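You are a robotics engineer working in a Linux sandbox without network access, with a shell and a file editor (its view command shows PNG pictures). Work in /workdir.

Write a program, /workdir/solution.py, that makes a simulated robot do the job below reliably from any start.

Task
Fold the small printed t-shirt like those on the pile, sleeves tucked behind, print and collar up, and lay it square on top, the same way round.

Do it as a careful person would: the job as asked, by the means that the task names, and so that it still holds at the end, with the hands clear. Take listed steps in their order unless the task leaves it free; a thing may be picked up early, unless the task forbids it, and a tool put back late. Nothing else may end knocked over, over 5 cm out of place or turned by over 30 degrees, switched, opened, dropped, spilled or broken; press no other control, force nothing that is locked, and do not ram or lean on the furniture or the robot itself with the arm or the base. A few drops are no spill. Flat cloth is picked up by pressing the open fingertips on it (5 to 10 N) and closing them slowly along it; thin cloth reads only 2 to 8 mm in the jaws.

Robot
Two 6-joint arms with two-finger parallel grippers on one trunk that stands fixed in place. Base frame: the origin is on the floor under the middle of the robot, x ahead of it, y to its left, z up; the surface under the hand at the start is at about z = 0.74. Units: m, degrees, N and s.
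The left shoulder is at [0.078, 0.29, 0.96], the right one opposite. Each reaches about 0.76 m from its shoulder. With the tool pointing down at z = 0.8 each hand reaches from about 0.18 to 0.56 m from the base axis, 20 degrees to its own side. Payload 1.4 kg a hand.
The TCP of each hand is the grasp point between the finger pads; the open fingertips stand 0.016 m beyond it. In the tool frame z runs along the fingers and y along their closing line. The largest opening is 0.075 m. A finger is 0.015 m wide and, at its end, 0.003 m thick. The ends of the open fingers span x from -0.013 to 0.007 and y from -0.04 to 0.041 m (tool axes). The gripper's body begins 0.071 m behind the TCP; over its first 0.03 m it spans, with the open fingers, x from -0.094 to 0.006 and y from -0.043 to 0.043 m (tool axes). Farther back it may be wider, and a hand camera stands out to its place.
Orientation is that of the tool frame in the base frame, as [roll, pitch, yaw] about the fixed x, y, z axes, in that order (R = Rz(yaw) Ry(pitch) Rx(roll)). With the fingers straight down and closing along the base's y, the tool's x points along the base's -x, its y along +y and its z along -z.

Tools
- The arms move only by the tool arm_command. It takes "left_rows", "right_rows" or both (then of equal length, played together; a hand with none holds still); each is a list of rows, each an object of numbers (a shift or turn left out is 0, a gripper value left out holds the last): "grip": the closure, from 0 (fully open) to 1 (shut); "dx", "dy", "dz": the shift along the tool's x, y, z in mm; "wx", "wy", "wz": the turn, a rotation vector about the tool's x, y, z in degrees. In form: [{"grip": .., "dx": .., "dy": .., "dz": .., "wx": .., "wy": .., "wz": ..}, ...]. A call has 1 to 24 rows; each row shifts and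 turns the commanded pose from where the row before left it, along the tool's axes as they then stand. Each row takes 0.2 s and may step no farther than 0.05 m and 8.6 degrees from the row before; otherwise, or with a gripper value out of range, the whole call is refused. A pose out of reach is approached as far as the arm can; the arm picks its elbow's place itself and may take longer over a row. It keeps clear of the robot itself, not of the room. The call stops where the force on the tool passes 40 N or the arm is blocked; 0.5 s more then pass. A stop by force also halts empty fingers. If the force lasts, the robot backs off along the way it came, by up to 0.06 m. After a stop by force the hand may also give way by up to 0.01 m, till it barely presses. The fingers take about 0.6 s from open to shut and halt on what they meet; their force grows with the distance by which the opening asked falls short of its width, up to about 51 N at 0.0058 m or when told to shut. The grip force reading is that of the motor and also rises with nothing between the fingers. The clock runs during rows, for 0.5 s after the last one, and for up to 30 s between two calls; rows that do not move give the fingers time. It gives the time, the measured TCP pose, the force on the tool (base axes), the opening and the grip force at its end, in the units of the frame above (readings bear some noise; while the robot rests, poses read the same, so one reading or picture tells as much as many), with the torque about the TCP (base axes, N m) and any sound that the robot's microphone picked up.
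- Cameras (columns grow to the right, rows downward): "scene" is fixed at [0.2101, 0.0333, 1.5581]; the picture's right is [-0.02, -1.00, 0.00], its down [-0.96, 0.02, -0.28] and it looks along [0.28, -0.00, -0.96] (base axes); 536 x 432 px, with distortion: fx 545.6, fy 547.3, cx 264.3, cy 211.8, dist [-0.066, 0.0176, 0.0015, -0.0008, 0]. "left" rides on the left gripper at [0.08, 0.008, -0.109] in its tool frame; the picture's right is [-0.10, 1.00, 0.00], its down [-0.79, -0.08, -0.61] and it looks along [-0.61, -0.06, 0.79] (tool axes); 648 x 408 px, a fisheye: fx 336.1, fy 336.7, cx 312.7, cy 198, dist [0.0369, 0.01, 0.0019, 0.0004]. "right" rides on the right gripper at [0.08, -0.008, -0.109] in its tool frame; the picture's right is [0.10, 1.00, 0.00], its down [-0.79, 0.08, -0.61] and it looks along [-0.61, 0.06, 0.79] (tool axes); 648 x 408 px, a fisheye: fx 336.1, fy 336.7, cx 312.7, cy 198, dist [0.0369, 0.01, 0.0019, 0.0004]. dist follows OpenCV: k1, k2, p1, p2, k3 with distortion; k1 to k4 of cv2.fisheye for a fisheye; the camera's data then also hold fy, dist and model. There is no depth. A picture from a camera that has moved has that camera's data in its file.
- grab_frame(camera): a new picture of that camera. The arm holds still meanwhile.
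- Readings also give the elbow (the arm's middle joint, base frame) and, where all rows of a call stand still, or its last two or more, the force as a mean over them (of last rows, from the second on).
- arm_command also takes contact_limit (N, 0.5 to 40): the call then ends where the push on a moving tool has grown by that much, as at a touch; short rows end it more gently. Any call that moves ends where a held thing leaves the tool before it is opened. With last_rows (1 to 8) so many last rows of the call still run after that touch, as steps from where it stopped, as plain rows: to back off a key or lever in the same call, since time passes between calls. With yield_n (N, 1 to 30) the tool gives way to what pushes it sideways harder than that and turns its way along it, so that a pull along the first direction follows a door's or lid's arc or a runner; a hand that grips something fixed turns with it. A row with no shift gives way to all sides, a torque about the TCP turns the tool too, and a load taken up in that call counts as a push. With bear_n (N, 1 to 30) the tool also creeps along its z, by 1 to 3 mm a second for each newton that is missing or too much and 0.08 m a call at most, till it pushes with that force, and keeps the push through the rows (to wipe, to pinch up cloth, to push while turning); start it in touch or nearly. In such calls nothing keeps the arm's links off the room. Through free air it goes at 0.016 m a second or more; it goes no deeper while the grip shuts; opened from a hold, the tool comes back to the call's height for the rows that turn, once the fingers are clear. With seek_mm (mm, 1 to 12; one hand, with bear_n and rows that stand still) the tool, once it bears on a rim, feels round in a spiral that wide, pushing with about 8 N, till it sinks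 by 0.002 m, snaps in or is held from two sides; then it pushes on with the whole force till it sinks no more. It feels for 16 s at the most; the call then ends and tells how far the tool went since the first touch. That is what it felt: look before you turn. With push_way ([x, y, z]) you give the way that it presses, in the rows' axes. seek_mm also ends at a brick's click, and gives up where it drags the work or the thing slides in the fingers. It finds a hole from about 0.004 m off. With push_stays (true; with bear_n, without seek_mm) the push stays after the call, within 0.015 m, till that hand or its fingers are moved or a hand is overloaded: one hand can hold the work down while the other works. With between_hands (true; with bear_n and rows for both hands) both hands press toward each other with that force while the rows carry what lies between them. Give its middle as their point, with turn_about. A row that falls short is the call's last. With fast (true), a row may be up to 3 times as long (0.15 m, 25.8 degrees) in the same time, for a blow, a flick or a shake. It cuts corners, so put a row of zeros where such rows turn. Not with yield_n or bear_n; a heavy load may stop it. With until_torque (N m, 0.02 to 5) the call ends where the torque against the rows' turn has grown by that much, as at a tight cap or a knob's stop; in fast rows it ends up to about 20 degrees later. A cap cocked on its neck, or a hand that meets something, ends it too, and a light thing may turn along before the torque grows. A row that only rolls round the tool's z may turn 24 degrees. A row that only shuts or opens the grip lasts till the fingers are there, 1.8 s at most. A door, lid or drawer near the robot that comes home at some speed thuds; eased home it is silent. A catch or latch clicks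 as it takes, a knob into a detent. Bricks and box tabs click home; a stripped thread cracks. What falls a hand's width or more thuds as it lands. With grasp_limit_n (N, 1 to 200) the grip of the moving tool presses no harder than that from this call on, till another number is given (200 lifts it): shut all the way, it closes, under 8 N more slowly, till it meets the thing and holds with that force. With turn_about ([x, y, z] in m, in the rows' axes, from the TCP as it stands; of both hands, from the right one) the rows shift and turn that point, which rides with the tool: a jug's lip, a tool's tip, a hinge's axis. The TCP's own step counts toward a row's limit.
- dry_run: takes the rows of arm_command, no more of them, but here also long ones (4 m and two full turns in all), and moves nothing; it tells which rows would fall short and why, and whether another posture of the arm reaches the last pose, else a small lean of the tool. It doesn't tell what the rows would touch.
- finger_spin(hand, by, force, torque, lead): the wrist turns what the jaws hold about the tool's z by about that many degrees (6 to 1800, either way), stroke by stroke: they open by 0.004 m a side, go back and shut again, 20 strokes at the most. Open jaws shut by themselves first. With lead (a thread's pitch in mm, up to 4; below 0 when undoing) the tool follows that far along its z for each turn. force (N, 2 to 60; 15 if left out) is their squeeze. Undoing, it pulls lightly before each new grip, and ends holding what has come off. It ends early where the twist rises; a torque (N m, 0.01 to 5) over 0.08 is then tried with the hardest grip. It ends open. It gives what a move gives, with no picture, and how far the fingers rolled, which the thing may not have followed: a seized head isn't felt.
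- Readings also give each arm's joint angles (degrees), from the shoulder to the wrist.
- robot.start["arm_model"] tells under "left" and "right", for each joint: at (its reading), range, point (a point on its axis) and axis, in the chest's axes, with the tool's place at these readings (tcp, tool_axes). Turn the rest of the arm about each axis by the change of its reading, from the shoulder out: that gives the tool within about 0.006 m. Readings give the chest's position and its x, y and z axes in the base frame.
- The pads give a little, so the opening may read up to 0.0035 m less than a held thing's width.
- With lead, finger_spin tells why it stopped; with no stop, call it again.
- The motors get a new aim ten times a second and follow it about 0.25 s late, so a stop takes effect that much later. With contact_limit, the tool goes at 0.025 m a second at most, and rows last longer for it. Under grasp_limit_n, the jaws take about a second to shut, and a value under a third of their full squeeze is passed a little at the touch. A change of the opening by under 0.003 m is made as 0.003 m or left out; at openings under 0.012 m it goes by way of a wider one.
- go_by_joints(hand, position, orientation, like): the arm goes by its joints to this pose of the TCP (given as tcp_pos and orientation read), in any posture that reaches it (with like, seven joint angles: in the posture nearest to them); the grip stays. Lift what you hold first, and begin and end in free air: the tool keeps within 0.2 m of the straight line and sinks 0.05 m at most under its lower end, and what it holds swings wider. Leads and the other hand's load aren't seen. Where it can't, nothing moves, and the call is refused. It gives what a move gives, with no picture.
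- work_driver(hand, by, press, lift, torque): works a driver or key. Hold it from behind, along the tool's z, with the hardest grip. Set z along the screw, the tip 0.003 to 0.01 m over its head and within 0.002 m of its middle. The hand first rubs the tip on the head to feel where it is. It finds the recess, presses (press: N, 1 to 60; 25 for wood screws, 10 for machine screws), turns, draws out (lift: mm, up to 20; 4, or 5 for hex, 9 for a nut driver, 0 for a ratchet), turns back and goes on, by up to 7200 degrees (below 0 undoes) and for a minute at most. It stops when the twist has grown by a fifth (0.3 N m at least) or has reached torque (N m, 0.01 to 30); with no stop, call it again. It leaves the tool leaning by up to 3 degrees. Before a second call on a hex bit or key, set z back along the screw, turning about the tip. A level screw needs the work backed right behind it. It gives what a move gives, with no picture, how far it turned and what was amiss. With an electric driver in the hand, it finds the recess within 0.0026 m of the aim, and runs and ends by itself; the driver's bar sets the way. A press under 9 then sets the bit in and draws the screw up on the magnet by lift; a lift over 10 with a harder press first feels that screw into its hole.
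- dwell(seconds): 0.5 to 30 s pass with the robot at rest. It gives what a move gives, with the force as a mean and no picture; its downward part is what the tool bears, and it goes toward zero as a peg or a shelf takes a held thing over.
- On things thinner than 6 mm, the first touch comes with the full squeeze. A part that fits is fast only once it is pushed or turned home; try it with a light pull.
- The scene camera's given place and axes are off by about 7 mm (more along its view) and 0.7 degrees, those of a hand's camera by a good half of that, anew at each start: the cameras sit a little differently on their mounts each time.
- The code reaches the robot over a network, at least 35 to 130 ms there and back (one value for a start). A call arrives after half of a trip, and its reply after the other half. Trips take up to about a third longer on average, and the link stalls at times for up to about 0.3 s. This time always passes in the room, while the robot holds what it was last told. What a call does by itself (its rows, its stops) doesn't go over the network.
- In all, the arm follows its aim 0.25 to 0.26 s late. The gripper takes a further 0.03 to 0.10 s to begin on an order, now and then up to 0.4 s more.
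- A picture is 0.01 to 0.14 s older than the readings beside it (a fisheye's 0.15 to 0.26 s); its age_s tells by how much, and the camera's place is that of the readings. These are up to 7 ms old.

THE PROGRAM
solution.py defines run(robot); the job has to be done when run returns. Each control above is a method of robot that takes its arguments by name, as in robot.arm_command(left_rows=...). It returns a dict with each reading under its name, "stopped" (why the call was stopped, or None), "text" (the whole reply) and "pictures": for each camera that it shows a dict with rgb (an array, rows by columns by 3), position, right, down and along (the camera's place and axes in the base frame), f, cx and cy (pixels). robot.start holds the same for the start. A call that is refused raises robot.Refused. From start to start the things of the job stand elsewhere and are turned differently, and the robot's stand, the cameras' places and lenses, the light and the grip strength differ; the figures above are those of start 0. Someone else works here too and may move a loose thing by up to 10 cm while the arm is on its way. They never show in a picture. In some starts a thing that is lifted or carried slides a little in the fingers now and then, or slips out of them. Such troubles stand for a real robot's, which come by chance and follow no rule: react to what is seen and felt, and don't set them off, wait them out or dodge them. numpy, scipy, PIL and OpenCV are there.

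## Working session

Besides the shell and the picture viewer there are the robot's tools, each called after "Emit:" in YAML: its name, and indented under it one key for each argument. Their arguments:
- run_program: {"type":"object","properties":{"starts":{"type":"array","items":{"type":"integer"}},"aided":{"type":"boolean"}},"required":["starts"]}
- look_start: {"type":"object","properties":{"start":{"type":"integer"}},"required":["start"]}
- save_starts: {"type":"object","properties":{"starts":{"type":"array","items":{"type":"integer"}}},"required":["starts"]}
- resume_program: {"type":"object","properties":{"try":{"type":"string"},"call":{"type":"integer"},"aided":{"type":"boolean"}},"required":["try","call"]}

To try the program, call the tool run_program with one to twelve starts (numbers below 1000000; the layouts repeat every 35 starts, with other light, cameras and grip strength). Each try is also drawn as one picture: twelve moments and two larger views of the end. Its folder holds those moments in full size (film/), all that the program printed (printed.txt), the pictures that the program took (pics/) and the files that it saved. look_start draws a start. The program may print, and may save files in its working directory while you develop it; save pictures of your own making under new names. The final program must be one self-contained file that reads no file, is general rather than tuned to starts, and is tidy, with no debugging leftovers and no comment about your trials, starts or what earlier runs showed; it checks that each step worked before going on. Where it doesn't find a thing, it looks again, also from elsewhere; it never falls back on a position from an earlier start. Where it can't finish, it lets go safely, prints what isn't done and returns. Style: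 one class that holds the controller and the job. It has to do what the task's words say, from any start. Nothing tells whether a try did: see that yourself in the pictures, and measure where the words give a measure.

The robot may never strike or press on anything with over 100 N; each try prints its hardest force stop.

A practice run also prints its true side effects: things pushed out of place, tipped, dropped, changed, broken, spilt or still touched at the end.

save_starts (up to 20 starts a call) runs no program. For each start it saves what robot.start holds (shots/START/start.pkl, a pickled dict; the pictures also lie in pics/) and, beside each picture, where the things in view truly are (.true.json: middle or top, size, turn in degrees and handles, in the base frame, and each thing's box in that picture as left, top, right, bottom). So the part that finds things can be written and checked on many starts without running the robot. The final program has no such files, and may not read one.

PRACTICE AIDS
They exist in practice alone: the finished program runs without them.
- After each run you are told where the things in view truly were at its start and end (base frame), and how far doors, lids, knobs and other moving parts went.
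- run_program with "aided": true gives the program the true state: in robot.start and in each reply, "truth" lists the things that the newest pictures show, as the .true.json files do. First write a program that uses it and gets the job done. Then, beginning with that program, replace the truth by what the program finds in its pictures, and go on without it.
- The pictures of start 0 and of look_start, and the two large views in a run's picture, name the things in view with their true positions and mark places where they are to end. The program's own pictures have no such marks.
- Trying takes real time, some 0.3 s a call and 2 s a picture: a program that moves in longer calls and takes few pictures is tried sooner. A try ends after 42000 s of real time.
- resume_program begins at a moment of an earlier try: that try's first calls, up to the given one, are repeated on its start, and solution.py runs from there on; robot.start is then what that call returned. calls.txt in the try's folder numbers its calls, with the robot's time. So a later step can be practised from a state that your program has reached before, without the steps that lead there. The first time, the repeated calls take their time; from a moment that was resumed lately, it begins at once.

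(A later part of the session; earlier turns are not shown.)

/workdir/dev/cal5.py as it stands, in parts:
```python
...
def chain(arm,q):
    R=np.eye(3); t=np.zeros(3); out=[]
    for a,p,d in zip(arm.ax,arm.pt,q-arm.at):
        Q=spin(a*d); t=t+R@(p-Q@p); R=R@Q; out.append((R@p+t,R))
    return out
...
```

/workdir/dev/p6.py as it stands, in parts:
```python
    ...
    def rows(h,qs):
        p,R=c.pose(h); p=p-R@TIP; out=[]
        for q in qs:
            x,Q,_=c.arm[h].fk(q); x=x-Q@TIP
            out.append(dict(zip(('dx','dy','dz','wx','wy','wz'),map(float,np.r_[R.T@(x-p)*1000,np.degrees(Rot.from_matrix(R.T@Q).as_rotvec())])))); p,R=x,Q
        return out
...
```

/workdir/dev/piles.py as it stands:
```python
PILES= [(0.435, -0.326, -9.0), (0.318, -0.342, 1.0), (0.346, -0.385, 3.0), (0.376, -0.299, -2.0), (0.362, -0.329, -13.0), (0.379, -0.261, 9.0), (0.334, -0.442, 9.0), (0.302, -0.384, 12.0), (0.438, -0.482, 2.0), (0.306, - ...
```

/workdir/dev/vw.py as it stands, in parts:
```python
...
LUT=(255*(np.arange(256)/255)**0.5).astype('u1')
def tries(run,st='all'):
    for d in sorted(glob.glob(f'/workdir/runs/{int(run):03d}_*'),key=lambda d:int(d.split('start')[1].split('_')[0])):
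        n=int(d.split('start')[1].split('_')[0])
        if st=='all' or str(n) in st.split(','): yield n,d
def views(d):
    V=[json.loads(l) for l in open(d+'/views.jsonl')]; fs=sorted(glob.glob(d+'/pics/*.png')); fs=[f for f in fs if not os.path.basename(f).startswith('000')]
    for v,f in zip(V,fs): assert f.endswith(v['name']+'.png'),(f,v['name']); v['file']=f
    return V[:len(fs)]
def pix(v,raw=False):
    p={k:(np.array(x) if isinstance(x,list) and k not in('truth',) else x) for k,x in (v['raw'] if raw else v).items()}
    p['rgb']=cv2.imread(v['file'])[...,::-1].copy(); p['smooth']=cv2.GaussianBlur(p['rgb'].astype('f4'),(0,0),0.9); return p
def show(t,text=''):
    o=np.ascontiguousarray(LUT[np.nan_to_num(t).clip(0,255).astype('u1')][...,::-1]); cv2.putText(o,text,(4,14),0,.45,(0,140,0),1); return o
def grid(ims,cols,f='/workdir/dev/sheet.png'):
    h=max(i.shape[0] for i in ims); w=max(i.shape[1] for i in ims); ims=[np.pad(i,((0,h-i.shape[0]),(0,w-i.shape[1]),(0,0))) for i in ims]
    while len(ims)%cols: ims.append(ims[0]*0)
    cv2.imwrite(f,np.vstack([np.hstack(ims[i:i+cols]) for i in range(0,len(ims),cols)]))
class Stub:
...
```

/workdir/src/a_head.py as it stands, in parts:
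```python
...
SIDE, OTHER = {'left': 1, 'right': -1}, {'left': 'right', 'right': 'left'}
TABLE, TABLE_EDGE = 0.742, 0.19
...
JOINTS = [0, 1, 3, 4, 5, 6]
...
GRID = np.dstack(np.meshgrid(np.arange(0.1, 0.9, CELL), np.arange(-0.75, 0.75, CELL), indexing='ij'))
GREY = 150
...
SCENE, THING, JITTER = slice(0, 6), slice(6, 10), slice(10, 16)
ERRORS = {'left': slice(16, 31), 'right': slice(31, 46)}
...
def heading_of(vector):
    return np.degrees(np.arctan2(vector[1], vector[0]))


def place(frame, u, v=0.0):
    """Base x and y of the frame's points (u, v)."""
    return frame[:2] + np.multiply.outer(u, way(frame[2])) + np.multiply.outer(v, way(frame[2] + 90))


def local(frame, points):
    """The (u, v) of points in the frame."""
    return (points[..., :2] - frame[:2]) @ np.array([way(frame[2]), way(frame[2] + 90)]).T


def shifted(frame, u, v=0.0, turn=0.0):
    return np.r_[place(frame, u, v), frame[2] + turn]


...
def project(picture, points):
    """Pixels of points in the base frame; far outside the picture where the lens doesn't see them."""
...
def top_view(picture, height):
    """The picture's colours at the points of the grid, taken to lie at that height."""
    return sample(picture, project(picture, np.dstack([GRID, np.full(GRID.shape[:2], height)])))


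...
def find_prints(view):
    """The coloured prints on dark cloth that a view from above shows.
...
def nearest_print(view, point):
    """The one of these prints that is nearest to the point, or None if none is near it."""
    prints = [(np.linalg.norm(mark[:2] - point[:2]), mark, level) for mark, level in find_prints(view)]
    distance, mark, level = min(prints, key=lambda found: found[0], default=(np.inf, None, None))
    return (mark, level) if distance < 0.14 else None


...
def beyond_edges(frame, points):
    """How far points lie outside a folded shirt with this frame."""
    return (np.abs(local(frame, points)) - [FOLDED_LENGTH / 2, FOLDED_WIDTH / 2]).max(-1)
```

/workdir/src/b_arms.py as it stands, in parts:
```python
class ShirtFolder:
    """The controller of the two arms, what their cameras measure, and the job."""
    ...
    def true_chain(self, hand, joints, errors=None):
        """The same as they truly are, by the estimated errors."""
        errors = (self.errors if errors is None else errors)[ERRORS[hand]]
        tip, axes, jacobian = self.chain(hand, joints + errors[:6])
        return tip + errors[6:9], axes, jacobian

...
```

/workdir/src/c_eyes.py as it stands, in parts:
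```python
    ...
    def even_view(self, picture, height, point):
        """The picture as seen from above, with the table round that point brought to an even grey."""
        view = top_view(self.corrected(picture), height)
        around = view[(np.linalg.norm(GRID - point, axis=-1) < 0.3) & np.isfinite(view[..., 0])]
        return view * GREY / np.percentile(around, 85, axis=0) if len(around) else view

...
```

View /workdir/dev/sheet.png

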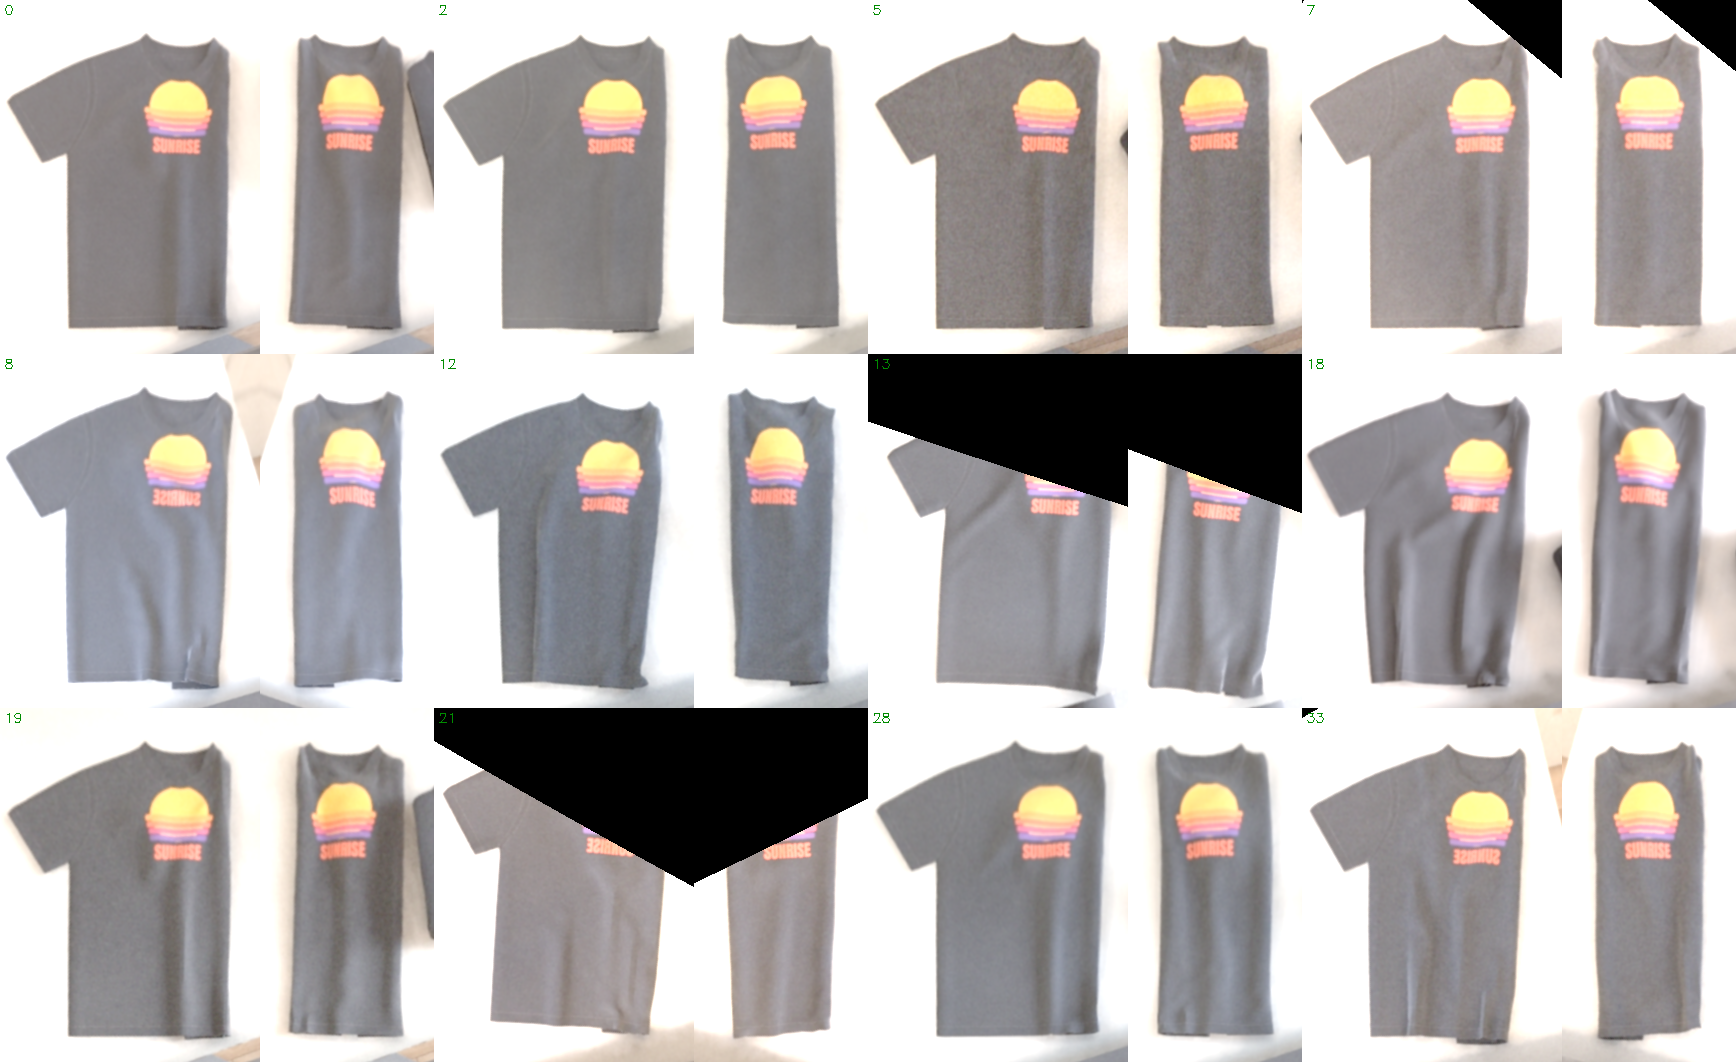

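```bash
cd /workdir && cat > dev/t6.py <<'E'
# posture of the hands at each closing: finger height difference (mm), tilt
exec(open('/workdir/dev/vw.py').read())
for n,d in tries(*sys.argv[1:3]):
    c=ShirtFolder(Stub(n)); V=views(d); c.errors=np.array(V[-1]['errors']); R=[json.loads(l) for l in open(d+'/rec.jsonl')]; o='%3d'%n
    k=[i for i,r in enumerate(R) if r['tag']=='close'][-1]
    for h in SIDE:
        for r in R[k-1:k+1]:
            q=np.radians(np.array(r[h]['q'])[JOINTS]); p,A,_=c.true_chain(h,q)
            o+=' | %s dz%.1f tilt%.0f z%.0f'%(h[0],48*A[2,1],np.degrees(np.arccos(-A[2,2])),1000*(p[2]-TABLE))
        o+=' q%s'%np.round(np.degrees(q[3:])).astype(int)
    print(o)
E
python3 dev/t6.py 17 all; python3 - <<'E'
exec(open('/workdir/dev/vw.py').read())
ims=[]
for n,d in tries(17,'13,21'):
    c=ShirtFolder(Stub(n)); V=[v for v in views(d) if v['tag']=='cloth_near']; print([v['name'] for v in V])
    view=np.nan
    for i,v in enumerate(V[:3]):
        if i and v['name']=='scene': break
        c.corrected=lambda p:p; e=c.even_view(pix(v),0.746,np.array([0.45,0])); view=np.where(np.isnan(view),e,view)
        for t in (e,view)[:1+(i>0)]:
            o=show(t[::-1,::-1][50:-20,200:-200],f"{n} {v['name']}"); ims.append(o)
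        print(find_prints(e),find_prints(view))
grid(ims,5)
E
```

```text
  0 | l dz-0.0 tilt42 z10 | l dz-0.4 tilt43 z10 q[ 44  49 -81] | r dz-5.4 tilt20 z7 | r dz-4.6 tilt19 z6 q[ 19  82 -39]
  2 | l dz-0.1 tilt42 z7 | l dz-0.6 tilt42 z7 q[ 46  48 -75] | r dz-0.1 tilt22 z0 | r dz0.1 tilt22 z1 q[  9  75 -39]
  5 | l dz0.3 tilt42 z5 | l dz-0.2 tilt42 z4 q[ 38  48 -82] | r dz-0.8 tilt22 z2 | r dz-0.4 tilt21 z1 q[ 20  75 -35]
  7 | l dz-0.2 tilt42 z8 | l dz-0.0 tilt42 z9 q[ 34  48 -72] | r dz-0.1 tilt22 z2 | r dz0.1 tilt22 z1 q[ 11  74 -41]
  8 | l dz-0.0 tilt41 z1 | l dz-0.5 tilt41 z0 q[-11  58 -38] | r dz-0.6 tilt23 z4 | r dz0.2 tilt22 z4 q[ 52  69 -74]
 12 | l dz-0.2 tilt42 z8 | l dz-0.4 tilt42 z8 q[ 37  51 -71] | r dz-0.3 tilt22 z5 | r dz-0.3 tilt22 z5 q[ 16  72 -47]
 13 | l dz-0.1 tilt43 z9 | l dz-0.5 tilt43 z9 q[ 34  49 -74] | r dz-0.1 tilt22 z2 | r dz0.4 tilt21 z1 q[ 17  75 -46]
 18 | l dz-0.2 tilt43 z5 | l dz-1.0 tilt43 z5 q[ 25  47 -71] | r dz-0.2 tilt22 z2 | r dz0.2 tilt22 z2 q[ 13  74 -45]
 19 | l dz-0.0 tilt42 z6 | l dz-1.0 tilt43 z5 q[ 34  48 -70] | r dz-4.1 tilt18 z6 | r dz-3.2 tilt16 z3 q[ 18  81 -42]
 21 | l dz-0.0 tilt42 z4 | l dz-0.4 tilt42 z4 q[ -1  52 -57] | r dz-0.3 tilt23 z7 | r dz0.1 tilt23 z7 q[ 49  69 -67]
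 28 | l dz0.2 tilt42 z11 | l dz-0.2 tilt43 z11 q[ 46  48 -76] | r dz-0.2 tilt22 z2 | r dz0.1 tilt22 z2 q[ 17  76 -38]
 33 | l dz0.5 tilt42 z10 | l dz0.3 tilt43 z10 q[-10  54 -43] | r dz-0.2 tilt23 z4 | r dz0.2 tilt22 z4 q[ 41  70 -64]
['scene', 'right', 'right', 'scene', 'right', 'right', 'scene', 'right', 'right']
[(array([ 0.338, -0.325, 24.912]), np.float32(43.06106)), (array([  0.501,  -0.078, 115.623]), np.float32(33.300392))] [(array([ 0.338, -0.325, 24.912]), np.float32(43.06106)), (array([  0.501,  -0.078, 115.623]), np.float32(33.300392))]
[(array([  0.558,  -0.086, -32.592]), np.float32(35.098236))] [(array([ 0.338, -0.325, 24.912]), np.float32(43.06106)), (array([  0.552,  -0.088, -17.53 ]), np.float32(34.59276))]
[(array([  0.557,  -0.083, -23.454]), np.float32(35.509422))] [(array([ 0.338, -0.325, 24.912]), np.float32(43.06106)), (array([  0.552,  -0.088, -16.959]), np.float32(34.462814))]
['scene', 'left', 'left', 'left', 'scene', 'left', 'left', 'scene', 'left', 'left']
[(array([ 0.284, -0.386,  3.984]), np.float32(34.68079))] [(array([ 0.284, -0.386,  3.984]), np.float32(34.68079))]
[(array([ 0.534,  0.161, 26.452]), np.float32(33.86863))] [(array([ 0.284, -0.386,  3.984]), np.float32(34.68079)), (array([ 0.534,  0.162, 25.702]), np.float32(33.845867))]
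[(array([ 0.534,  0.161, 26.983]), np.float32(33.533764))] [(array([ 0.284, -0.386,  3.984]), np.float32(34.68079)), (array([ 0.534,  0.162, 25.702]), np.float32(33.845867))]
```

View /workdir/dev/sheet.png

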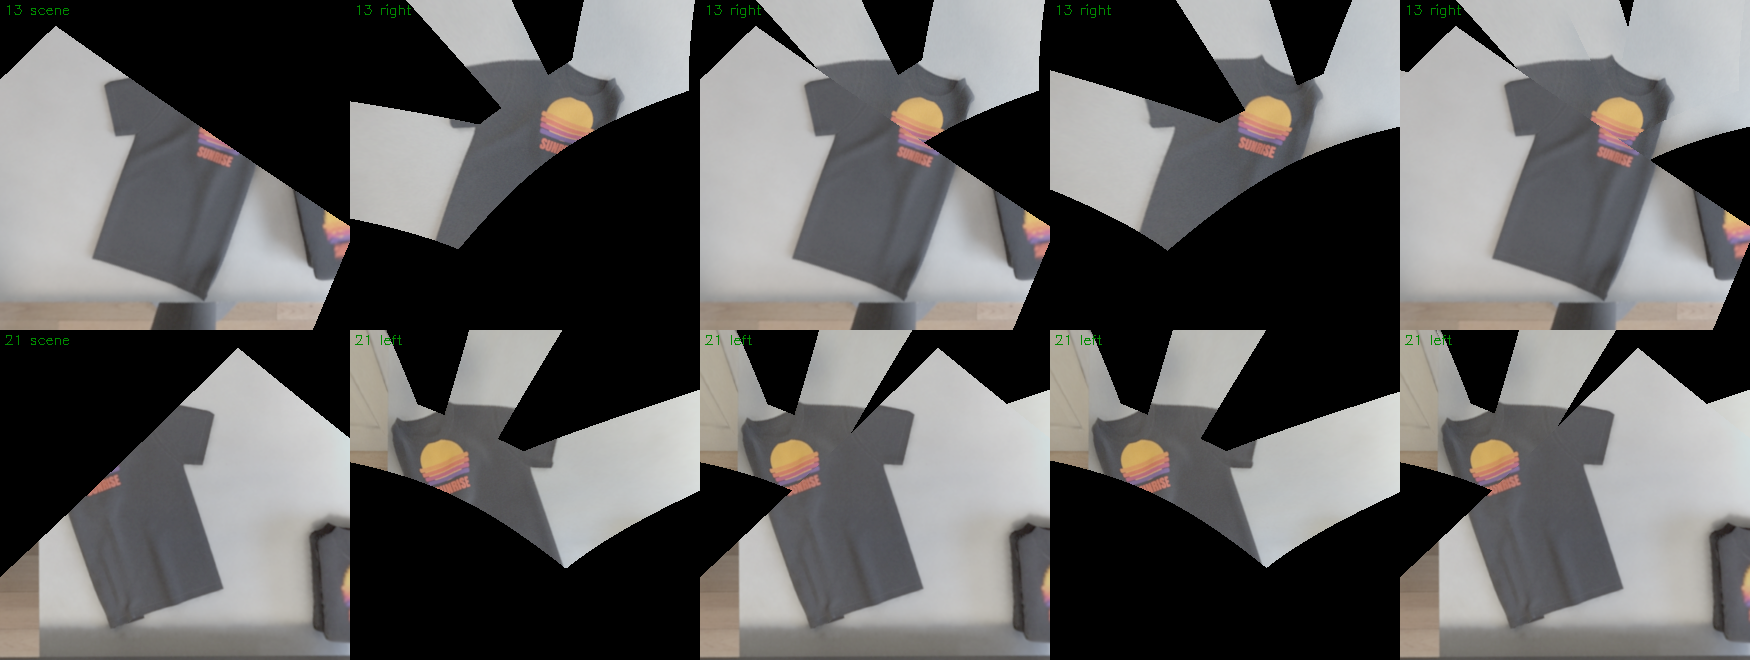

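```bash
cd /workdir && python3 - <<'E'
exec(open('/workdir/dev/vw.py').read())
for n,d in tries(17,'13,21,7,5,28'):
    V=[v for v in views(d) if v['tag']=='cloth_near']
    for v in V:
        t=[t for t in v['truth'] if t['name'].startswith('small')]
        if not t: continue
        t=t[0]; neck=np.array(t['neck'][:2]); a=-20 if n!=21 else 19; F=np.r_[neck,a]; p=pix(v); o=[]
        for h in (0.004,0.012,0.02):
            r=nearest_print(top_view(p,TABLE+h),place(F,-0.1)); o.append(np.round(1000*local(F,r[0])) if r else None)
        print(n,v['name'],np.round(p['position'],2),*o)
E
```

```text
5 scene [0.17 0.15 1.54] [-104.   -5.] [-108.   -4.] [-112.   -3.]
5 scene [0.17 0.15 1.54] [-96. -11.] [-101.  -10.] [-105.  -10.]
5 scene [0.17 0.15 1.54] [-97. -11.] [-101.  -10.] [-105.  -10.]
7 scene [0.26 0.08 1.58] [-102.   -5.] [-105.   -4.] [-108.   -3.]
7 scene [0.26 0.08 1.58] [-97. -10.] [-100.  -10.] [-103.   -9.]
7 scene [0.26 0.08 1.58] [-97. -10.] [-100.  -10.] [-103.   -9.]
13 scene [ 0.58 -0.1   1.53] [-143.    8.] [-142.    8.] [-141.    8.]
13 right [ 0.43 -0.12  0.99] [-86.  20.] [-89.  17.] [-93.  15.]
13 right [ 0.43 -0.17  1.02] [-88.  22.] [-90.  18.] [-93.  14.]
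13 scene [ 0.58 -0.1   1.53] [-134.    8.] [-133.    8.] [-133.    7.]
13 right [ 0.42 -0.14  1.02] [-76.  30.] [-79.  26.] [-83.  22.]
13 right [ 0.48 -0.17  0.97] [-80.  33.] [-82.  28.] [-84.  23.]
13 scene [ 0.58 -0.1   1.53] [-134.    8.] [-133.    8.] [-133.    8.]
13 right [ 0.43 -0.14  1.02] [-76.  30.] [-79.  26.] [-82.  22.]
13 right [ 0.47 -0.17  0.98] [-81.  32.] [-83.  27.] [-85.  22.]
21 scene [0.44 0.08 1.57] None None None
21 left [0.42 0.18 1.02] [-105.    1.] [-108.    3.] [-111.    5.]
21 left [0.42 0.18 1.01] [-105.    0.] [-108.    2.] [-111.    4.]
21 left [0.42 0.19 1.02] [-106.    2.] [-109.    4.] [-112.    6.]
21 scene [0.44 0.08 1.57] [-145.   -2.] [-146.   -2.] None
21 left [0.41 0.2  1.02] [-96.   0.] [-99.   3.] [-102.    6.]
21 left [0.43 0.22 1.01] [-101.    3.] [-104.    7.] [-106.   10.]
21 scene [0.44 0.08 1.57] [-145.   -2.] None None
21 left [0.42 0.19 1.02] [-95.  -0.] [-98.   3.] [-102.    5.]
21 left [0.41 0.21 1.02] [-101.    3.] [-104.    6.] [-106.    9.]
28 scene [0.09 0.14 1.54] [-98.   2.] [-103.    2.] [-108.    3.]
28 scene [0.09 0.14 1.54] [-91.  -5.] [-96.  -5.] [-101.   -4.]
28 scene [0.09 0.14 1.54] [-91.  -5.] [-96.  -5.] [-101.   -4.]
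```

```bash
cd /workdir && grep -A1 "look_at" runs/017_start13/log.txt | grep -v "^--" | paste - - | cut -c1-22,68-175 | sed -n 1,24p; python3 - <<'E'
exec(open('/workdir/dev/vw.py').read())
for n,d in tries(17,'13'):
    V=views(d); c=ShirtFolder(Stub(n))
    e=np.array(V[-1]['errors']); print('scene',e[SCENE],'right',np.degrees(e[ERRORS['right']][:6]),e[ERRORS['right']][6:])
    for v in V:
        if v['name']=='right': print(v['tag'],np.degrees(v['raw']['joints']).round(),np.degrees(v['raw']['play']).round(2)[3:],v['raw'].get('age_s'))
    ims=[]
    for v in [v for v in V if v['tag']=='cloth_near'][:3]:
        p=pix(v); o=cv2.imread(v['file']); o=LUT[o]; t=[t for t in v['truth'] if t['name'].startswith('small')][0]
        for q in project(p,np.array(t['own_corners']+[t['neck']])): cv2.circle(o,tuple(q.astype(int).tolist()),3,(0,255,0),-1)
        ims.append(o)
    grid(ims,3)
E
```

```text
look_at    t=5.2 r=11 0.293 -0.423 1.003 e(-7 -3 3) Fz-1 o75.0	   align True [0.2445, 0.0695, 3.0573, 0.7417]
look_at    t=8.0 r=18  0.293 -0.423 1.003 e(-7 -3 3) Fz-2 o75.0	   align True [0.2447, 0.0739, 2.8867, 0.7417]
look_at    t=10.6 r=25| 0.293 -0.423 1.003 e(-7 -3 3) Fz-1 o75.0	   align True [0.2453, 0.0731, 2.855, 0.7417]
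look_at    t=13.3 r=31 | 0.293 -0.424 1.003 e(-7 -4 3) Fz-0 o75.0	   align True [0.245, 0.0735, 2.8108, 0.7417]
look_at    t=15.8 r=38| 0.293 -0.423 1.003 e(-7 -3 3) Fz-1 o75.0	   align True [0.2447, 0.0756, 2.4573, 0.7417]
look_at    t=18.6 r=46| 0.293 -0.424 1.003 e(-7 -4 3) Fz-0 o75.0	   align True [0.2447, 0.0757, 2.4856, 0.7418]
look_at    t=21.9 r=55| 0.293 -0.424 1.003 e(-7 -4 3) Fz-0 o75.0	   align True [0.2443, 0.0759, 2.4783, 0.7418]
look_at    t=27.6 r=680 | 0.350 -0.002 0.932 e(-9 0 1) Fz-1 o75.0	   align True [0.2451, 0.079, 2.5348, 0.7417]
look_at    t=30.6 r=75 | 0.403 0.134 0.874 e(-2 -3 3) Fz-1 o75.0	   align True [0.2452, 0.08, 2.6435, 0.7418]
look_at    t=33.2 r=83| 0.443 0.068 0.841 e(0 2 -9) Fz0 o75.0	   align True [0.2447, 0.0799, 2.4993, 0.7418]
look_at    t=36.0 r=89| 0.382 -0.011 0.890 e(-7 -2 2) Fz-1 o75.0	   align True [0.2447, 0.0806, 2.4967, 0.7418]
look_at    t=38.5 r=96| 0.490 -0.016 0.854 e(5 3 4) Fz0 o75.0	   align True [0.2448, 0.0801, 2.5919, 0.7418]
look_at    t=41.0 r=10 | 0.422 -0.045 0.930 e(-5 -3 3) Fz-0 o75.0	   align True [0.245, 0.0801, 2.6331, 0.7418]
look_at    t=44.2 r=100 | 0.332 -0.024 0.894 e(-7 -2 4) Fz1 o75.0	   align True [0.245, 0.0802, 2.5971, 0.7418]
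look_at    t=50.2 r=12 | 0.358 -0.316 0.934 e(3 -1 -3) Fz1 o75.0	   align True [0.3723, -0.3279, 12.4625, 0.7933]
look_at    t=53.2 r=12 | 0.335 -0.308 0.938 e(-6 -2 2) Fz-1 o75.0	   align True [0.3728, -0.3289, 12.3821, 0.7932]
look_at    t=56.8 r=130 | 0.359 -0.301 0.933 e(5 0 -4) Fz0 o75.0	   align True [0.3741, -0.3298, 11.841, 0.7932]
look_at    t=92.0 r=890 | 0.523 -0.057 0.890 e(-5 -3 -3) Fz-1 o75.0	cloth_near t=95.2 r=906 n12 | 0.292 0.421 1.002 e(-8 1 2) Fz-1
look_at    t=98.3 r=910 | 0.519 -0.130 0.905 e(-4 -3 0) Fz-1 o75.0	cloth_near t=101.3 r=921 n11 | 0.293 0.421 1.003 e(-7 1 3) Fz-1
look_at    t=125.1 r=1o75.0 | 0.509 -0.092 0.909 e(-6 2 6) Fz-2 o75.0	cloth_near t=128.0 r=1300 n11 | 0.291 0.422 0.997 e(-9 2 -3)
look_at    t=131.4 r=175.0 | 0.586 -0.125 0.878 e(-8 -3 -2) Fz-1 o75.0	cloth_near t=134.6 r=1314 n12 | 0.291 0.422 0.998 e(-9 2 -2
look_at    t=137.6 r=175.0 | 0.380 -0.338 0.937 e(5 -2 2) Fz2 o75.0	   align True [0.3732, -0.3262, 10.7082, 0.7922]
look_at    t=140.7 r=175.0 | 0.352 -0.329 0.936 e(-4 -3 2) Fz0 o75.0	   align True [0.3745, -0.3273, 11.2435, 0.793]
look_at    t=144.3 r=15.0 | 0.374 -0.325 0.931 e(4 -2 -4) Fz0 o75.0	   align True [0.3746, -0.3281, 11.1564, 0.793]
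scene [ 0.003  0.002  0.004  0.008  0.003 -0.014] right [-0.17   0.05   0.052  4.84  -0.857  0.316] [ 0.019  0.005 -0.004 -0.002 -0.001  0.    -0.002  0.004  0.   ]
calibrate [41. 40. 58. 79. 85. 23.] [ 0.35 -0.35  0.35] 0.182
calibrate [ 56.  59.  37.  70. 112.  83.] [0.35 0.35 0.35] 0.192
calibrate [ 49.  41.  79.  30. 110.  34.] [-0.35 -0.35 -0.35] 0.188
calibrate [ 44.  35.  74.  59.  89. -13.] [ 0.35 -0.35 -0.35] 0.164
calibrate [ 29.  41.  75.  42.  65. -59.] [-0.26 -0.35 -0.35] 0.18
calibrate [ 46.  44.  53.  80. 103. -50.] [0.35 0.35 0.35] 0.187
calibrate [43. 44. 61. 80. 85. 13.] [ 0.35 -0.35  0.35] 0.179
views_of [-20.  17.  96.  74.  76.  48.] [-0.35 -0.35  0.35] 0.177
views_of [-7. 21. 90. 80. 87. 11.] [ 0.35  0.35 -0.35] 0.17
views_of [ 14.  19.  94.  75. 105. -45.] [-0.35  0.35 -0.35] 0.185
cloth_near [29. 55. 39. 68. 91. -1.] [ 0.35  0.32 -0.35] 0.192
cloth_near [21. 54. 38. 76. 91.  1.] [0.35 0.33 0.13] 0.169
cloth_near [25. 54. 37. 76. 90.  0.] [ 0.35  0.02 -0.08] 0.175
cloth_near [19. 56. 41. 59. 92.  0.] [ 0.35  0.35 -0.06] 0.176
views_of [-22.  23.  87.  77.  76.  46.] [-0.29 -0.35  0.35] 0.174
views_of [-10.  24.  85.  81.  88.   8.] [ 0.35  0.35 -0.35] 0.183
views_of [ 10.  21.  92.  74. 107. -50.] [-0.35  0.35 -0.35] 0.175
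cloth_near [25. 54. 37. 76. 90.  0.] [ 0.35  0.03 -0.08] 0.185
cloth_near [19. 56. 39. 62. 92.  0.] [ 0.35  0.33 -0.05] 0.189
views_of [-22.  19.  88.  81.  75.  47.] [ 0.35 -0.35  0.35] 0.175
views_of [-10.  18.  87.  81.  88.   9.] [ 0.35  0.35 -0.35] 0.184
views_of [ 10.  19.  89.  81. 106. -49.] [ 0.35  0.35 -0.35] 0.179
```

View /workdir/dev/sheet.png

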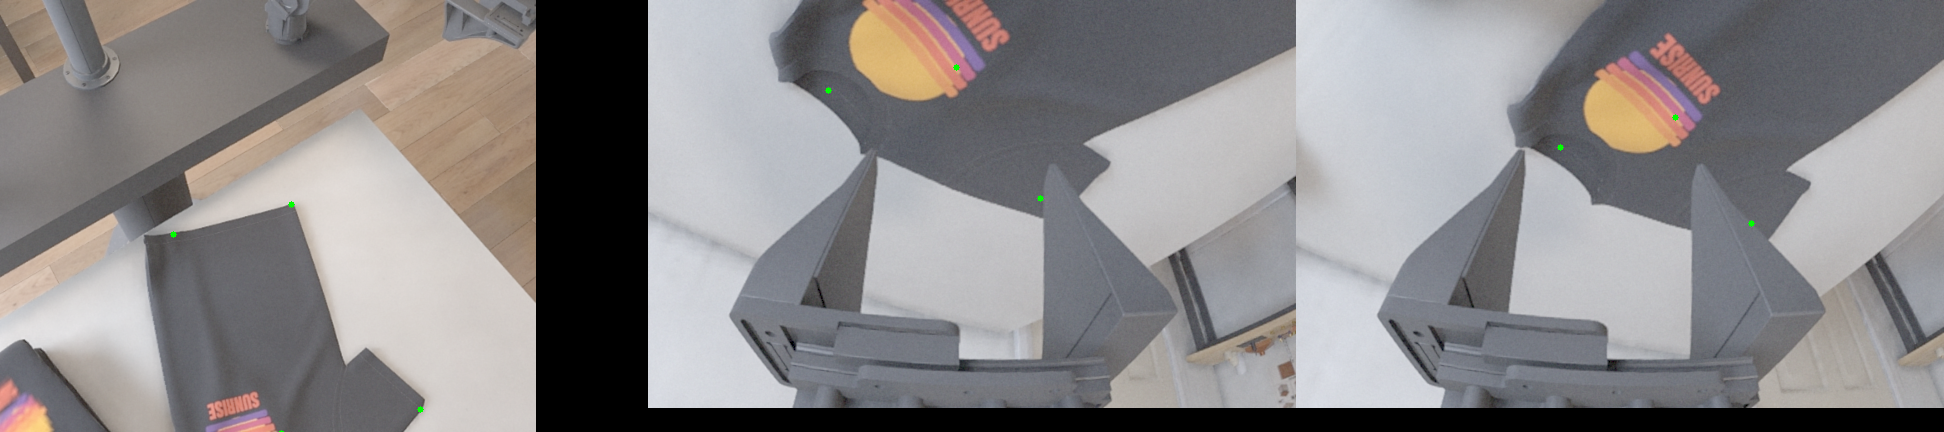

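```bash
cd /workdir && python3 - <<'E'
exec(open('/workdir/dev/vw.py').read())
for n,d in tries(17,'13'):
    V=views(d); c=ShirtFolder(Stub(n)); e=np.array(V[-1]['errors'])
    for v in V:
        if v['name']!='right': continue
        r=v['raw']; tip,A,_=c.chain('right',np.array(r['joints'])); 
        print(v['tag'],(A.T@(np.array(r['position'])-tip)*1000).round(1),(A.T@r['along']).round(3),'tilt',np.round(np.degrees(np.arcsin(-A[2,:2]))))
E
grep "look_at\|cloth_near" runs/017_start13/log.txt | sed -n 18,26p | cut -c1-140; cat dev/cal5.py | head -50
```

```text
calibrate [  82.9   -9.  -125.4] [-0.608  0.057  0.792] tilt [ 0. -6.]
calibrate [  82.2   -8.3 -124.8] [-0.61   0.054  0.791] tilt [ 23. -12.]
calibrate [  83.1   -8.8 -124.4] [-0.609  0.062  0.791] tilt [35. -2.]
calibrate [  84.    -8.8 -125.2] [-0.606  0.062  0.793] tilt [12.  1.]
calibrate [  84.1   -8.5 -125.1] [-0.609  0.062  0.79 ] tilt [32.  7.]
calibrate [  84.2   -8.3 -125.3] [-0.605  0.058  0.794] tilt [-9. 11.]
calibrate [  83.3   -8.4 -124.8] [-0.607  0.057  0.793] tilt [-7. -3.]
views_of [  82.1   -7.2 -125.4] [-0.609  0.057  0.791] tilt [-16.  -4.]
views_of [  82.3   -8.9 -125. ] [-0.609  0.057  0.791] tilt [-11.  -1.]
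views_of [  83.4   -9.1 -125. ] [-0.609  0.058  0.791] tilt [-17.   4.]
cloth_near [  83.5   -8.7 -126.5] [-0.605  0.059  0.794] tilt [18.  2.]
cloth_near [  84.5   -8.5 -125.6] [-0.599  0.059  0.798] tilt [12.  1.]
cloth_near [  82.6   -8.9 -125.3] [-0.608  0.058  0.792] tilt [13.  0.]
cloth_near [  82.9   -8.7 -125.7] [-0.608  0.058  0.792] tilt [24.  1.]
views_of [  81.9   -7.1 -124.8] [-0.61   0.058  0.79 ] tilt [-15.  -4.]
views_of [  82.2   -8.6 -124.8] [-0.609  0.058  0.791] tilt [-10.  -1.]
views_of [  83.4   -9.  -124.3] [-0.609  0.06   0.791] tilt [-18.   5.]
cloth_near [  84.1   -8.5 -125.8] [-0.603  0.058  0.796] tilt [14.  0.]
cloth_near [  82.3   -8.4 -126.2] [-0.611  0.06   0.789] tilt [23.  1.]
views_of [  82.4   -7.2 -124.7] [-0.609  0.056  0.792] tilt [-16.  -4.]
views_of [  82.4   -8.4 -124.7] [-0.608  0.058  0.792] tilt [-6. -1.]
views_of [  83.4   -8.8 -125.1] [-0.608  0.06   0.792] tilt [-18.   4.]
look_at    t=92.0 r=898 n12 | 0.292 0.421 1.002 e(-8 1 2) Fz-2 o75.0 | 0.523 -0.057 0.890 e(-5 -3 -3) Fz-1 o75.0
cloth_near t=95.2 r=906 n12 | 0.292 0.421 1.002 e(-8 1 2) Fz-1 o75.0 | 0.295 -0.421 0.999 e(-5 -1 -1) Fz-0 o75.0
look_at    t=98.3 r=912 n11 | 0.292 0.421 1.002 e(-8 1 2) Fz-1 o75.0 | 0.519 -0.130 0.905 e(-4 -3 0) Fz-1 o75.0
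cloth_near t=101.3 r=921 n11 | 0.293 0.421 1.003 e(-7 1 3) Fz-1 o75.0 | 0.294 -0.420 1.001 e(-6 0 1) Fz1 o75.0
look_at    t=125.1 r=1292 n11 | 0.290 0.422 0.997 e(-10 2 -3) Fz-0 o75.0 | 0.509 -0.092 0.909 e(-6 2 6) Fz-2 o75.0
cloth_near t=128.0 r=1300 n11 | 0.291 0.422 0.997 e(-9 2 -3) Fz-1 o75.0 | 0.296 -0.418 0.998 e(-4 2 -2) Fz-1 o75.0
look_at    t=131.4 r=1306 n12 | 0.291 0.422 0.998 e(-9 2 -2) Fz-0 o75.0 | 0.586 -0.125 0.878 e(-8 -3 -2) Fz-1 o75.0
cloth_near t=134.6 r=1314 n12 | 0.291 0.422 0.998 e(-9 2 -2) Fz-1 o75.0 | 0.295 -0.421 1.003 e(-5 -1 3) Fz1 o75.0
look_at    t=137.6 r=1319 n11 | 0.291 0.422 0.998 e(-9 2 -2) Fz-2 o75.0 | 0.380 -0.338 0.937 e(5 -2 2) Fz2 o75.0
import sys; sys.path.insert(0,'/workdir/dev')
from cal3 import *
from scipy.optimize import minimize
ALL=pickle.load(open('/tmp/all.pkl','rb'))
def chain(arm,q):
    R=np.eye(3); t=np.zeros(3); out=[]
    for a,p,d in zip(arm.ax,arm.pt,q-arm.at):
        Q=spin(a*d); t=t+R@(p-Q@p); R=R@Q; out.append((R@p+t,R))
    return out
def feats(k,arm):
    J=k['J']; x=k['x']; ch=chain(arm,k['q']); tr=lambda R:np.vstack([R,np.zeros((3,3))]); ro=lambda p,R:np.vstack([-skew(x-p)@R,R]); F={}
    F['base_t']=tr(np.eye(3)); F['base_r']=ro(arm.pt[0],np.eye(3))
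    for j in range(6): F['q%d'%j]=J[:,j:j+1]
    for j in range(5): F['t%d'%j]=tr(ch[j][1]); F['r%d'%j]=ro(*ch[j])
    F['mt']=k['M'][:,:3]; F['mr']=k['M'][:,3:]; F['tipt']=tr(k['R']); F['tipr']=ro(x,k['R'])
    s=np.tanh(k['dq']/0.02); F['bl_a']=(J*s)[:,:3]; F['bl_w']=(J*s)[:,3:]
    F['g_a']=(J*k['tau']/8)[:,1:3]; F['g_w']=(J*k['tau']/.5)[:,3:5]
    F['sc_a']=(J*(k['q']-arm.at))[:,:3]; F['sc_w']=(J*(k['q']-arm.at))[:,3:]
    F['world_r']=np.vstack([np.zeros((3,3)),np.eye(3)])
    return F
DATA=[]
for n,D in ALL:
    h={'l':'left','r':'right'}[n[-1]]; arm=Arm(pickle.load(open('shots/%s/start.pkl'%n[:-1].split('start')[1],'rb'))['arm_model'][h])
    Fs=[feats(k,arm) for k in D]; names=list(Fs[0]); idx=np.concatenate([[i]*Fs[0][a].shape[1] for i,a in enumerate(names)])
    DATA.append((n,np.array([np.hstack([F[a] for a in names]) for F in Fs]),np.array([k['y'] for k in D]),np.array([k['C'] for k in D]),np.array([k['J'] for k in D])))
def nll(p,show=False):
    sig=np.exp(p[:len(names)])[idx]; e=np.exp(p[len(names):]); tot=0
    for n,G,y,C,J in DATA:
        S=C*e[0]**2+np.diag([e[1]]*3+[e[2]]*3)**2+(J*np.array([e[3]]*3+[e[4]]*3)**2)@J.transpose(0,2,1); L=np.linalg.inv(np.linalg.cholesky(S))
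        A=(L@G).reshape(-1,len(idx))*sig; b=(L@y[...,None]).ravel(); Hs=A.T@A+np.eye(len(idx)); t=np.linalg.solve(Hs,A.T@b)
        tot+=0.5*(b@b-b@A@t+np.linalg.slogdet(Hs)[1])-np.log(np.einsum('nii->ni',L)).sum()
        if show: r=y-G@(t*sig); print(n,np.sqrt((r**2).mean(0))*np.r_[[1000]*3,[57.3]*3],*[f"{a}{(t*sig)[idx==i]*(1000 if a in('base_t','mt','tipt') or a[0]=='t' else 57.3)}" for i,a in enumerate(names) if sig[idx==i][0]>(0.002 if 't' in a else 0.004)])
    return tot
if __name__=='__main__':
    p=np.log(np.r_[[0.005]*len(names),0.7,0.001,0.003,0.002,0.003])
    r=minimize(nll,p,method='L-BFGS-B',bounds=[(-9,1)]*len(p),options=dict(maxiter=50)); print(r.fun)
    print({a:round(float(np.exp(v))*1000,1) for a,v in zip(names+['C','et','er','ja','jw'],r.x)}); nll(r.x,True)
```

```bash
cd /workdir && cat > dev/t7.py <<'E'
exec(open('/workdir/dev/vw.py').read())
def cloth(c,v,frame,pile):
    view=c.even_view(pix(v),TABLE+0.006,place(frame,0.22)); light=view.max(-1); unseen=np.isnan(light)
    uv=local(frame,GRID); core=(np.abs(uv-[0.2,0])<[0.2,0.1]).all(-1)&~unseen
    level=np.percentile(light[core],20)
    dark=(light<0.65*level+0.3*GREY)&(GRID[...,0]>TABLE_EDGE)&(beyond_edges(pile,GRID)>0.015)
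    dark=ndimage.binary_fill_holes(dark|unseen)&~unseen
    labels,_=ndimage.label(ndimage.binary_opening(dark,iterations=2)); k=np.bincount(labels[core&(labels>0)]).argmax()
    return labels==k,unseen
for run in (16,17):
  for n,d in tries(run):
    V=[v for v in views(d) if v['tag']=='cloth_near' and v['name']=='scene']; L=open(d+'/log.txt').read(); c=ShirtFolder(Stub(n)); c.corrected=lambda p:p
    m=re.findall(r'>> find_tucked (\[.*?\])',L)
    if not m: continue
    F=np.array(eval(m[0])); side=-1 if F[2]<0 else 1; line=0.078 if run==17 else eval(L.split('\n')[0])['HEM_PINCH'][1]; o='%2d %2d'%(run,n)
    for v,both in ((V[0],0),(V[1],1)):
        cl,un=cloth(c,v,F,np.array(PILES[n%35])); P=GRID[cl]; H=GRID[ndimage.binary_dilation(cl,iterations=2)&un]; G=F.copy()
        for _ in range(2):
            u,w=local(G,P).T; hu,hv=local(G,H).T; lim=min(hu[np.abs(hv)<0.11].min(initial=1)-0.01,0.39)
            st=np.arange(0.05,lim,0.02); rows=[w[np.abs(u-s)<0.01] for s in st]
            mid=[(r.max()+r.min())/2 if both else side*((side*r).max()-line) for r in rows]
            sl,b=np.polyfit(st,mid,1); G=shifted(G,0,b,heading_of([1,sl]))
        u,w=local(G,P).T; hem=np.median([u[np.abs(w-x)<0.005].min() for x in np.arange(-0.05,0.051,0.01)]); G=shifted(G,hem)
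        t=[t for t in v['truth'] if t['name'].startswith('small')][0]; pr=nearest_print(top_view(pix(v),TABLE+0.012),place(G,0.33))
        o+=' | lim %.2f res %.0f neck (%d %d) print %s'%(lim,1000*np.abs(mid-np.polyval([sl,b],st)).max(),*1000*local(G,np.array(t['neck'])),np.round(1000*local(G,pr[0])) if pr else None)
        if both: o+=' w %s'%np.round(1000*np.array([np.ptp(r) for r in rows[::4]]))
        else: o+=' corner (%d %d)'%tuple(1000*local(G,np.array(t['own_corners'][0 if side<0 else 1])))
    print(o)
E
python3 dev/t7.py
```

```text
16  1 | lim 0.39 res 2 neck (426 1) print [325.  -8.] corner (-1 148) | lim 0.39 res 1 neck (418 7) print [323.   8.] w [152. 149. 146. 141. 141.]
16  3 | lim 0.39 res 7 neck (426 10) print [325.   1.] corner (-6 150) | lim 0.39 res 2 neck (418 11) print [322.   7.] w [151. 152. 154. 149. 144.]
16  4 | lim 0.36 res 3 neck (426 -3) print [324.  -7.] corner (-2 131) | lim 0.39 res 1 neck (421 2) print [324.   7.] w [146. 147. 149. 145. 146.]
16  5 | lim 0.39 res 2 neck (429 0) print [324.  -2.] corner (1 158) | lim 0.39 res 3 neck (425 11) print [326.   4.] w [154. 147. 147. 146. 142.]
16 14 | lim 0.39 res 3 neck (433 -1) print [328.   1.] corner (0 -145) | lim 0.39 res 3 neck (423 -9) print [325.  -8.] w [151. 152. 155. 154. 159.]
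16 16 | lim 0.39 res 2 neck (435 0) print [329.  -4.] corner (7 163) | lim 0.39 res 3 neck (428 7) print [327.   2.] w [145. 142. 146. 144. 140.]
16 17 | lim 0.39 res 3 neck (428 4) print [324.   0.] corner (-2 150) | lim 0.39 res 1 neck (423 7) print [327.   5.] w [154. 149. 146. 146. 150.]
16 27 | lim 0.39 res 4 neck (422 0) print [324.  -7.] corner (0 161) | lim 0.39 res 3 neck (421 6) print [328.   6.] w [166. 159. 156. 152. 147.]
16 30 | lim 0.39 res 2 neck (427 0) print [323.  -6.] corner (-8 129) | lim 0.39 res 1 neck (419 5) print [323.   6.] w [142. 144. 146. 142. 146.]
16 31 | lim 0.39 res 5 neck (428 6) print [326.  -3.] corner (-3 149) | lim 0.39 res 2 neck (424 6) print [329.   2.] w [142. 142. 143. 139. 138.]Traceback (most recent call last):
  File "/workdir/dev/t7.py", line 22, in <module>
    sl,b=np.polyfit(st,mid,1); G=shifted(G,0,b,heading_of([1,sl]))
         ~~~~~~~~~~^^^^^^^^^^
    raise TypeError("expected non-empty vector for x")
TypeError: expected non-empty vector for x
```

```bash
cd /workdir && python3 - <<'E'
s=open('/workdir/dev/t7.py').read()
s=s.replace("for run in (16,17):","for run in (17,):").replace("lim=min(hu[np.abs(hv)<0.11].min(initial=1)-0.01,0.39)","lim=min(hu[(np.abs(hv)<0.11)&(hu>0.1)].min(initial=1)-0.01,0.39); nh=(hu<0.1).sum()").replace("' | lim %.2f res","f' | {nh} '+'lim %.2f res")
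open('/workdir/dev/t7.py','w').write(s)
E
python3 dev/t7.py
```

```text
17  0 | 1043 lim 0.09 res 0 neck (482 208) print [335. -15.] corner (102 461) | 1177 lim 0.39 res 1 neck (506 -125) print [415. -97.] w [796. 816. 838. 862. 886.]
17  2 | 0 lim 0.39 res 2 neck (430 0) print [325.   1.] corner (0 158) | 0 lim 0.39 res 1 neck (424 4) print [323.  10.] w [172. 168. 163. 159. 159.]
17  5 | 0 lim 0.39 res 1 neck (430 0) print [323.  -2.] corner (-1 155) | 0 lim 0.39 res 1 neck (425 10) print [325.   2.] w [167. 164. 163. 160. 163.]
17  7 | 0 lim 0.39 res 2 neck (427 -4) print [323.  -6.] corner (0 155) | 0 lim 0.39 res 1 neck (425 8) print [325.   0.] w [159. 159. 159. 156. 157.]
17  8 | 0 lim 0.39 res 2 neck (431 4) print [321.   1.] corner (-1 -146) | 0 lim 0.39 res 1 neck (424 -7) print [326.  -9.] w [162. 163. 160. 158. 160.]
17 12 | 0 lim 0.39 res 6 neck (423 -1) print [321.  -3.] corner (-4 129) | 0 lim 0.39 res 1 neck (422 5) print [326.   6.] w [138. 146. 152. 154. 156.]
17 13 | 0 lim 0.26 res 1 neck (424 6) print [282.  15.] corner (-4 164) | 0 lim 0.27 res 1 neck (425 4) print [292.  13.] w [169. 173. 175.]
17 18 | 0 lim 0.39 res 12 neck (429 -9) print [323.  -4.] corner (2 138) | 0 lim 0.39 res 5 neck (424 3) print [326.   3.] w [148. 171. 169. 158. 160.]
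17 19 | 0 lim 0.39 res 2 neck (430 1) print [325.  -2.] corner (1 164) | 0 lim 0.39 res 1 neck (423 12) print [327.   7.] w [163. 162. 161. 160. 162.]
17 21 | 0 lim 0.24 res 2 neck (426 -9) print None corner (-7 -164) | 0 lim 0.25 res 0 neck (422 -8) print [277. -13.] w [147. 152. 159.]
17 28 | 0 lim 0.39 res 1 neck (427 4) print [324.   6.] corner (-6 157) | 0 lim 0.39 res 3 neck (422 11) print [327.   9.] w [165. 164. 164. 164. 166.]
17 33 | 0 lim 0.39 res 2 neck (439 14) print [329.  12.] corner (6 -130) | 0 lim 0.39 res 1 neck (428 3) print [325.   3.] w [152. 158. 159. 162. 160.]
```

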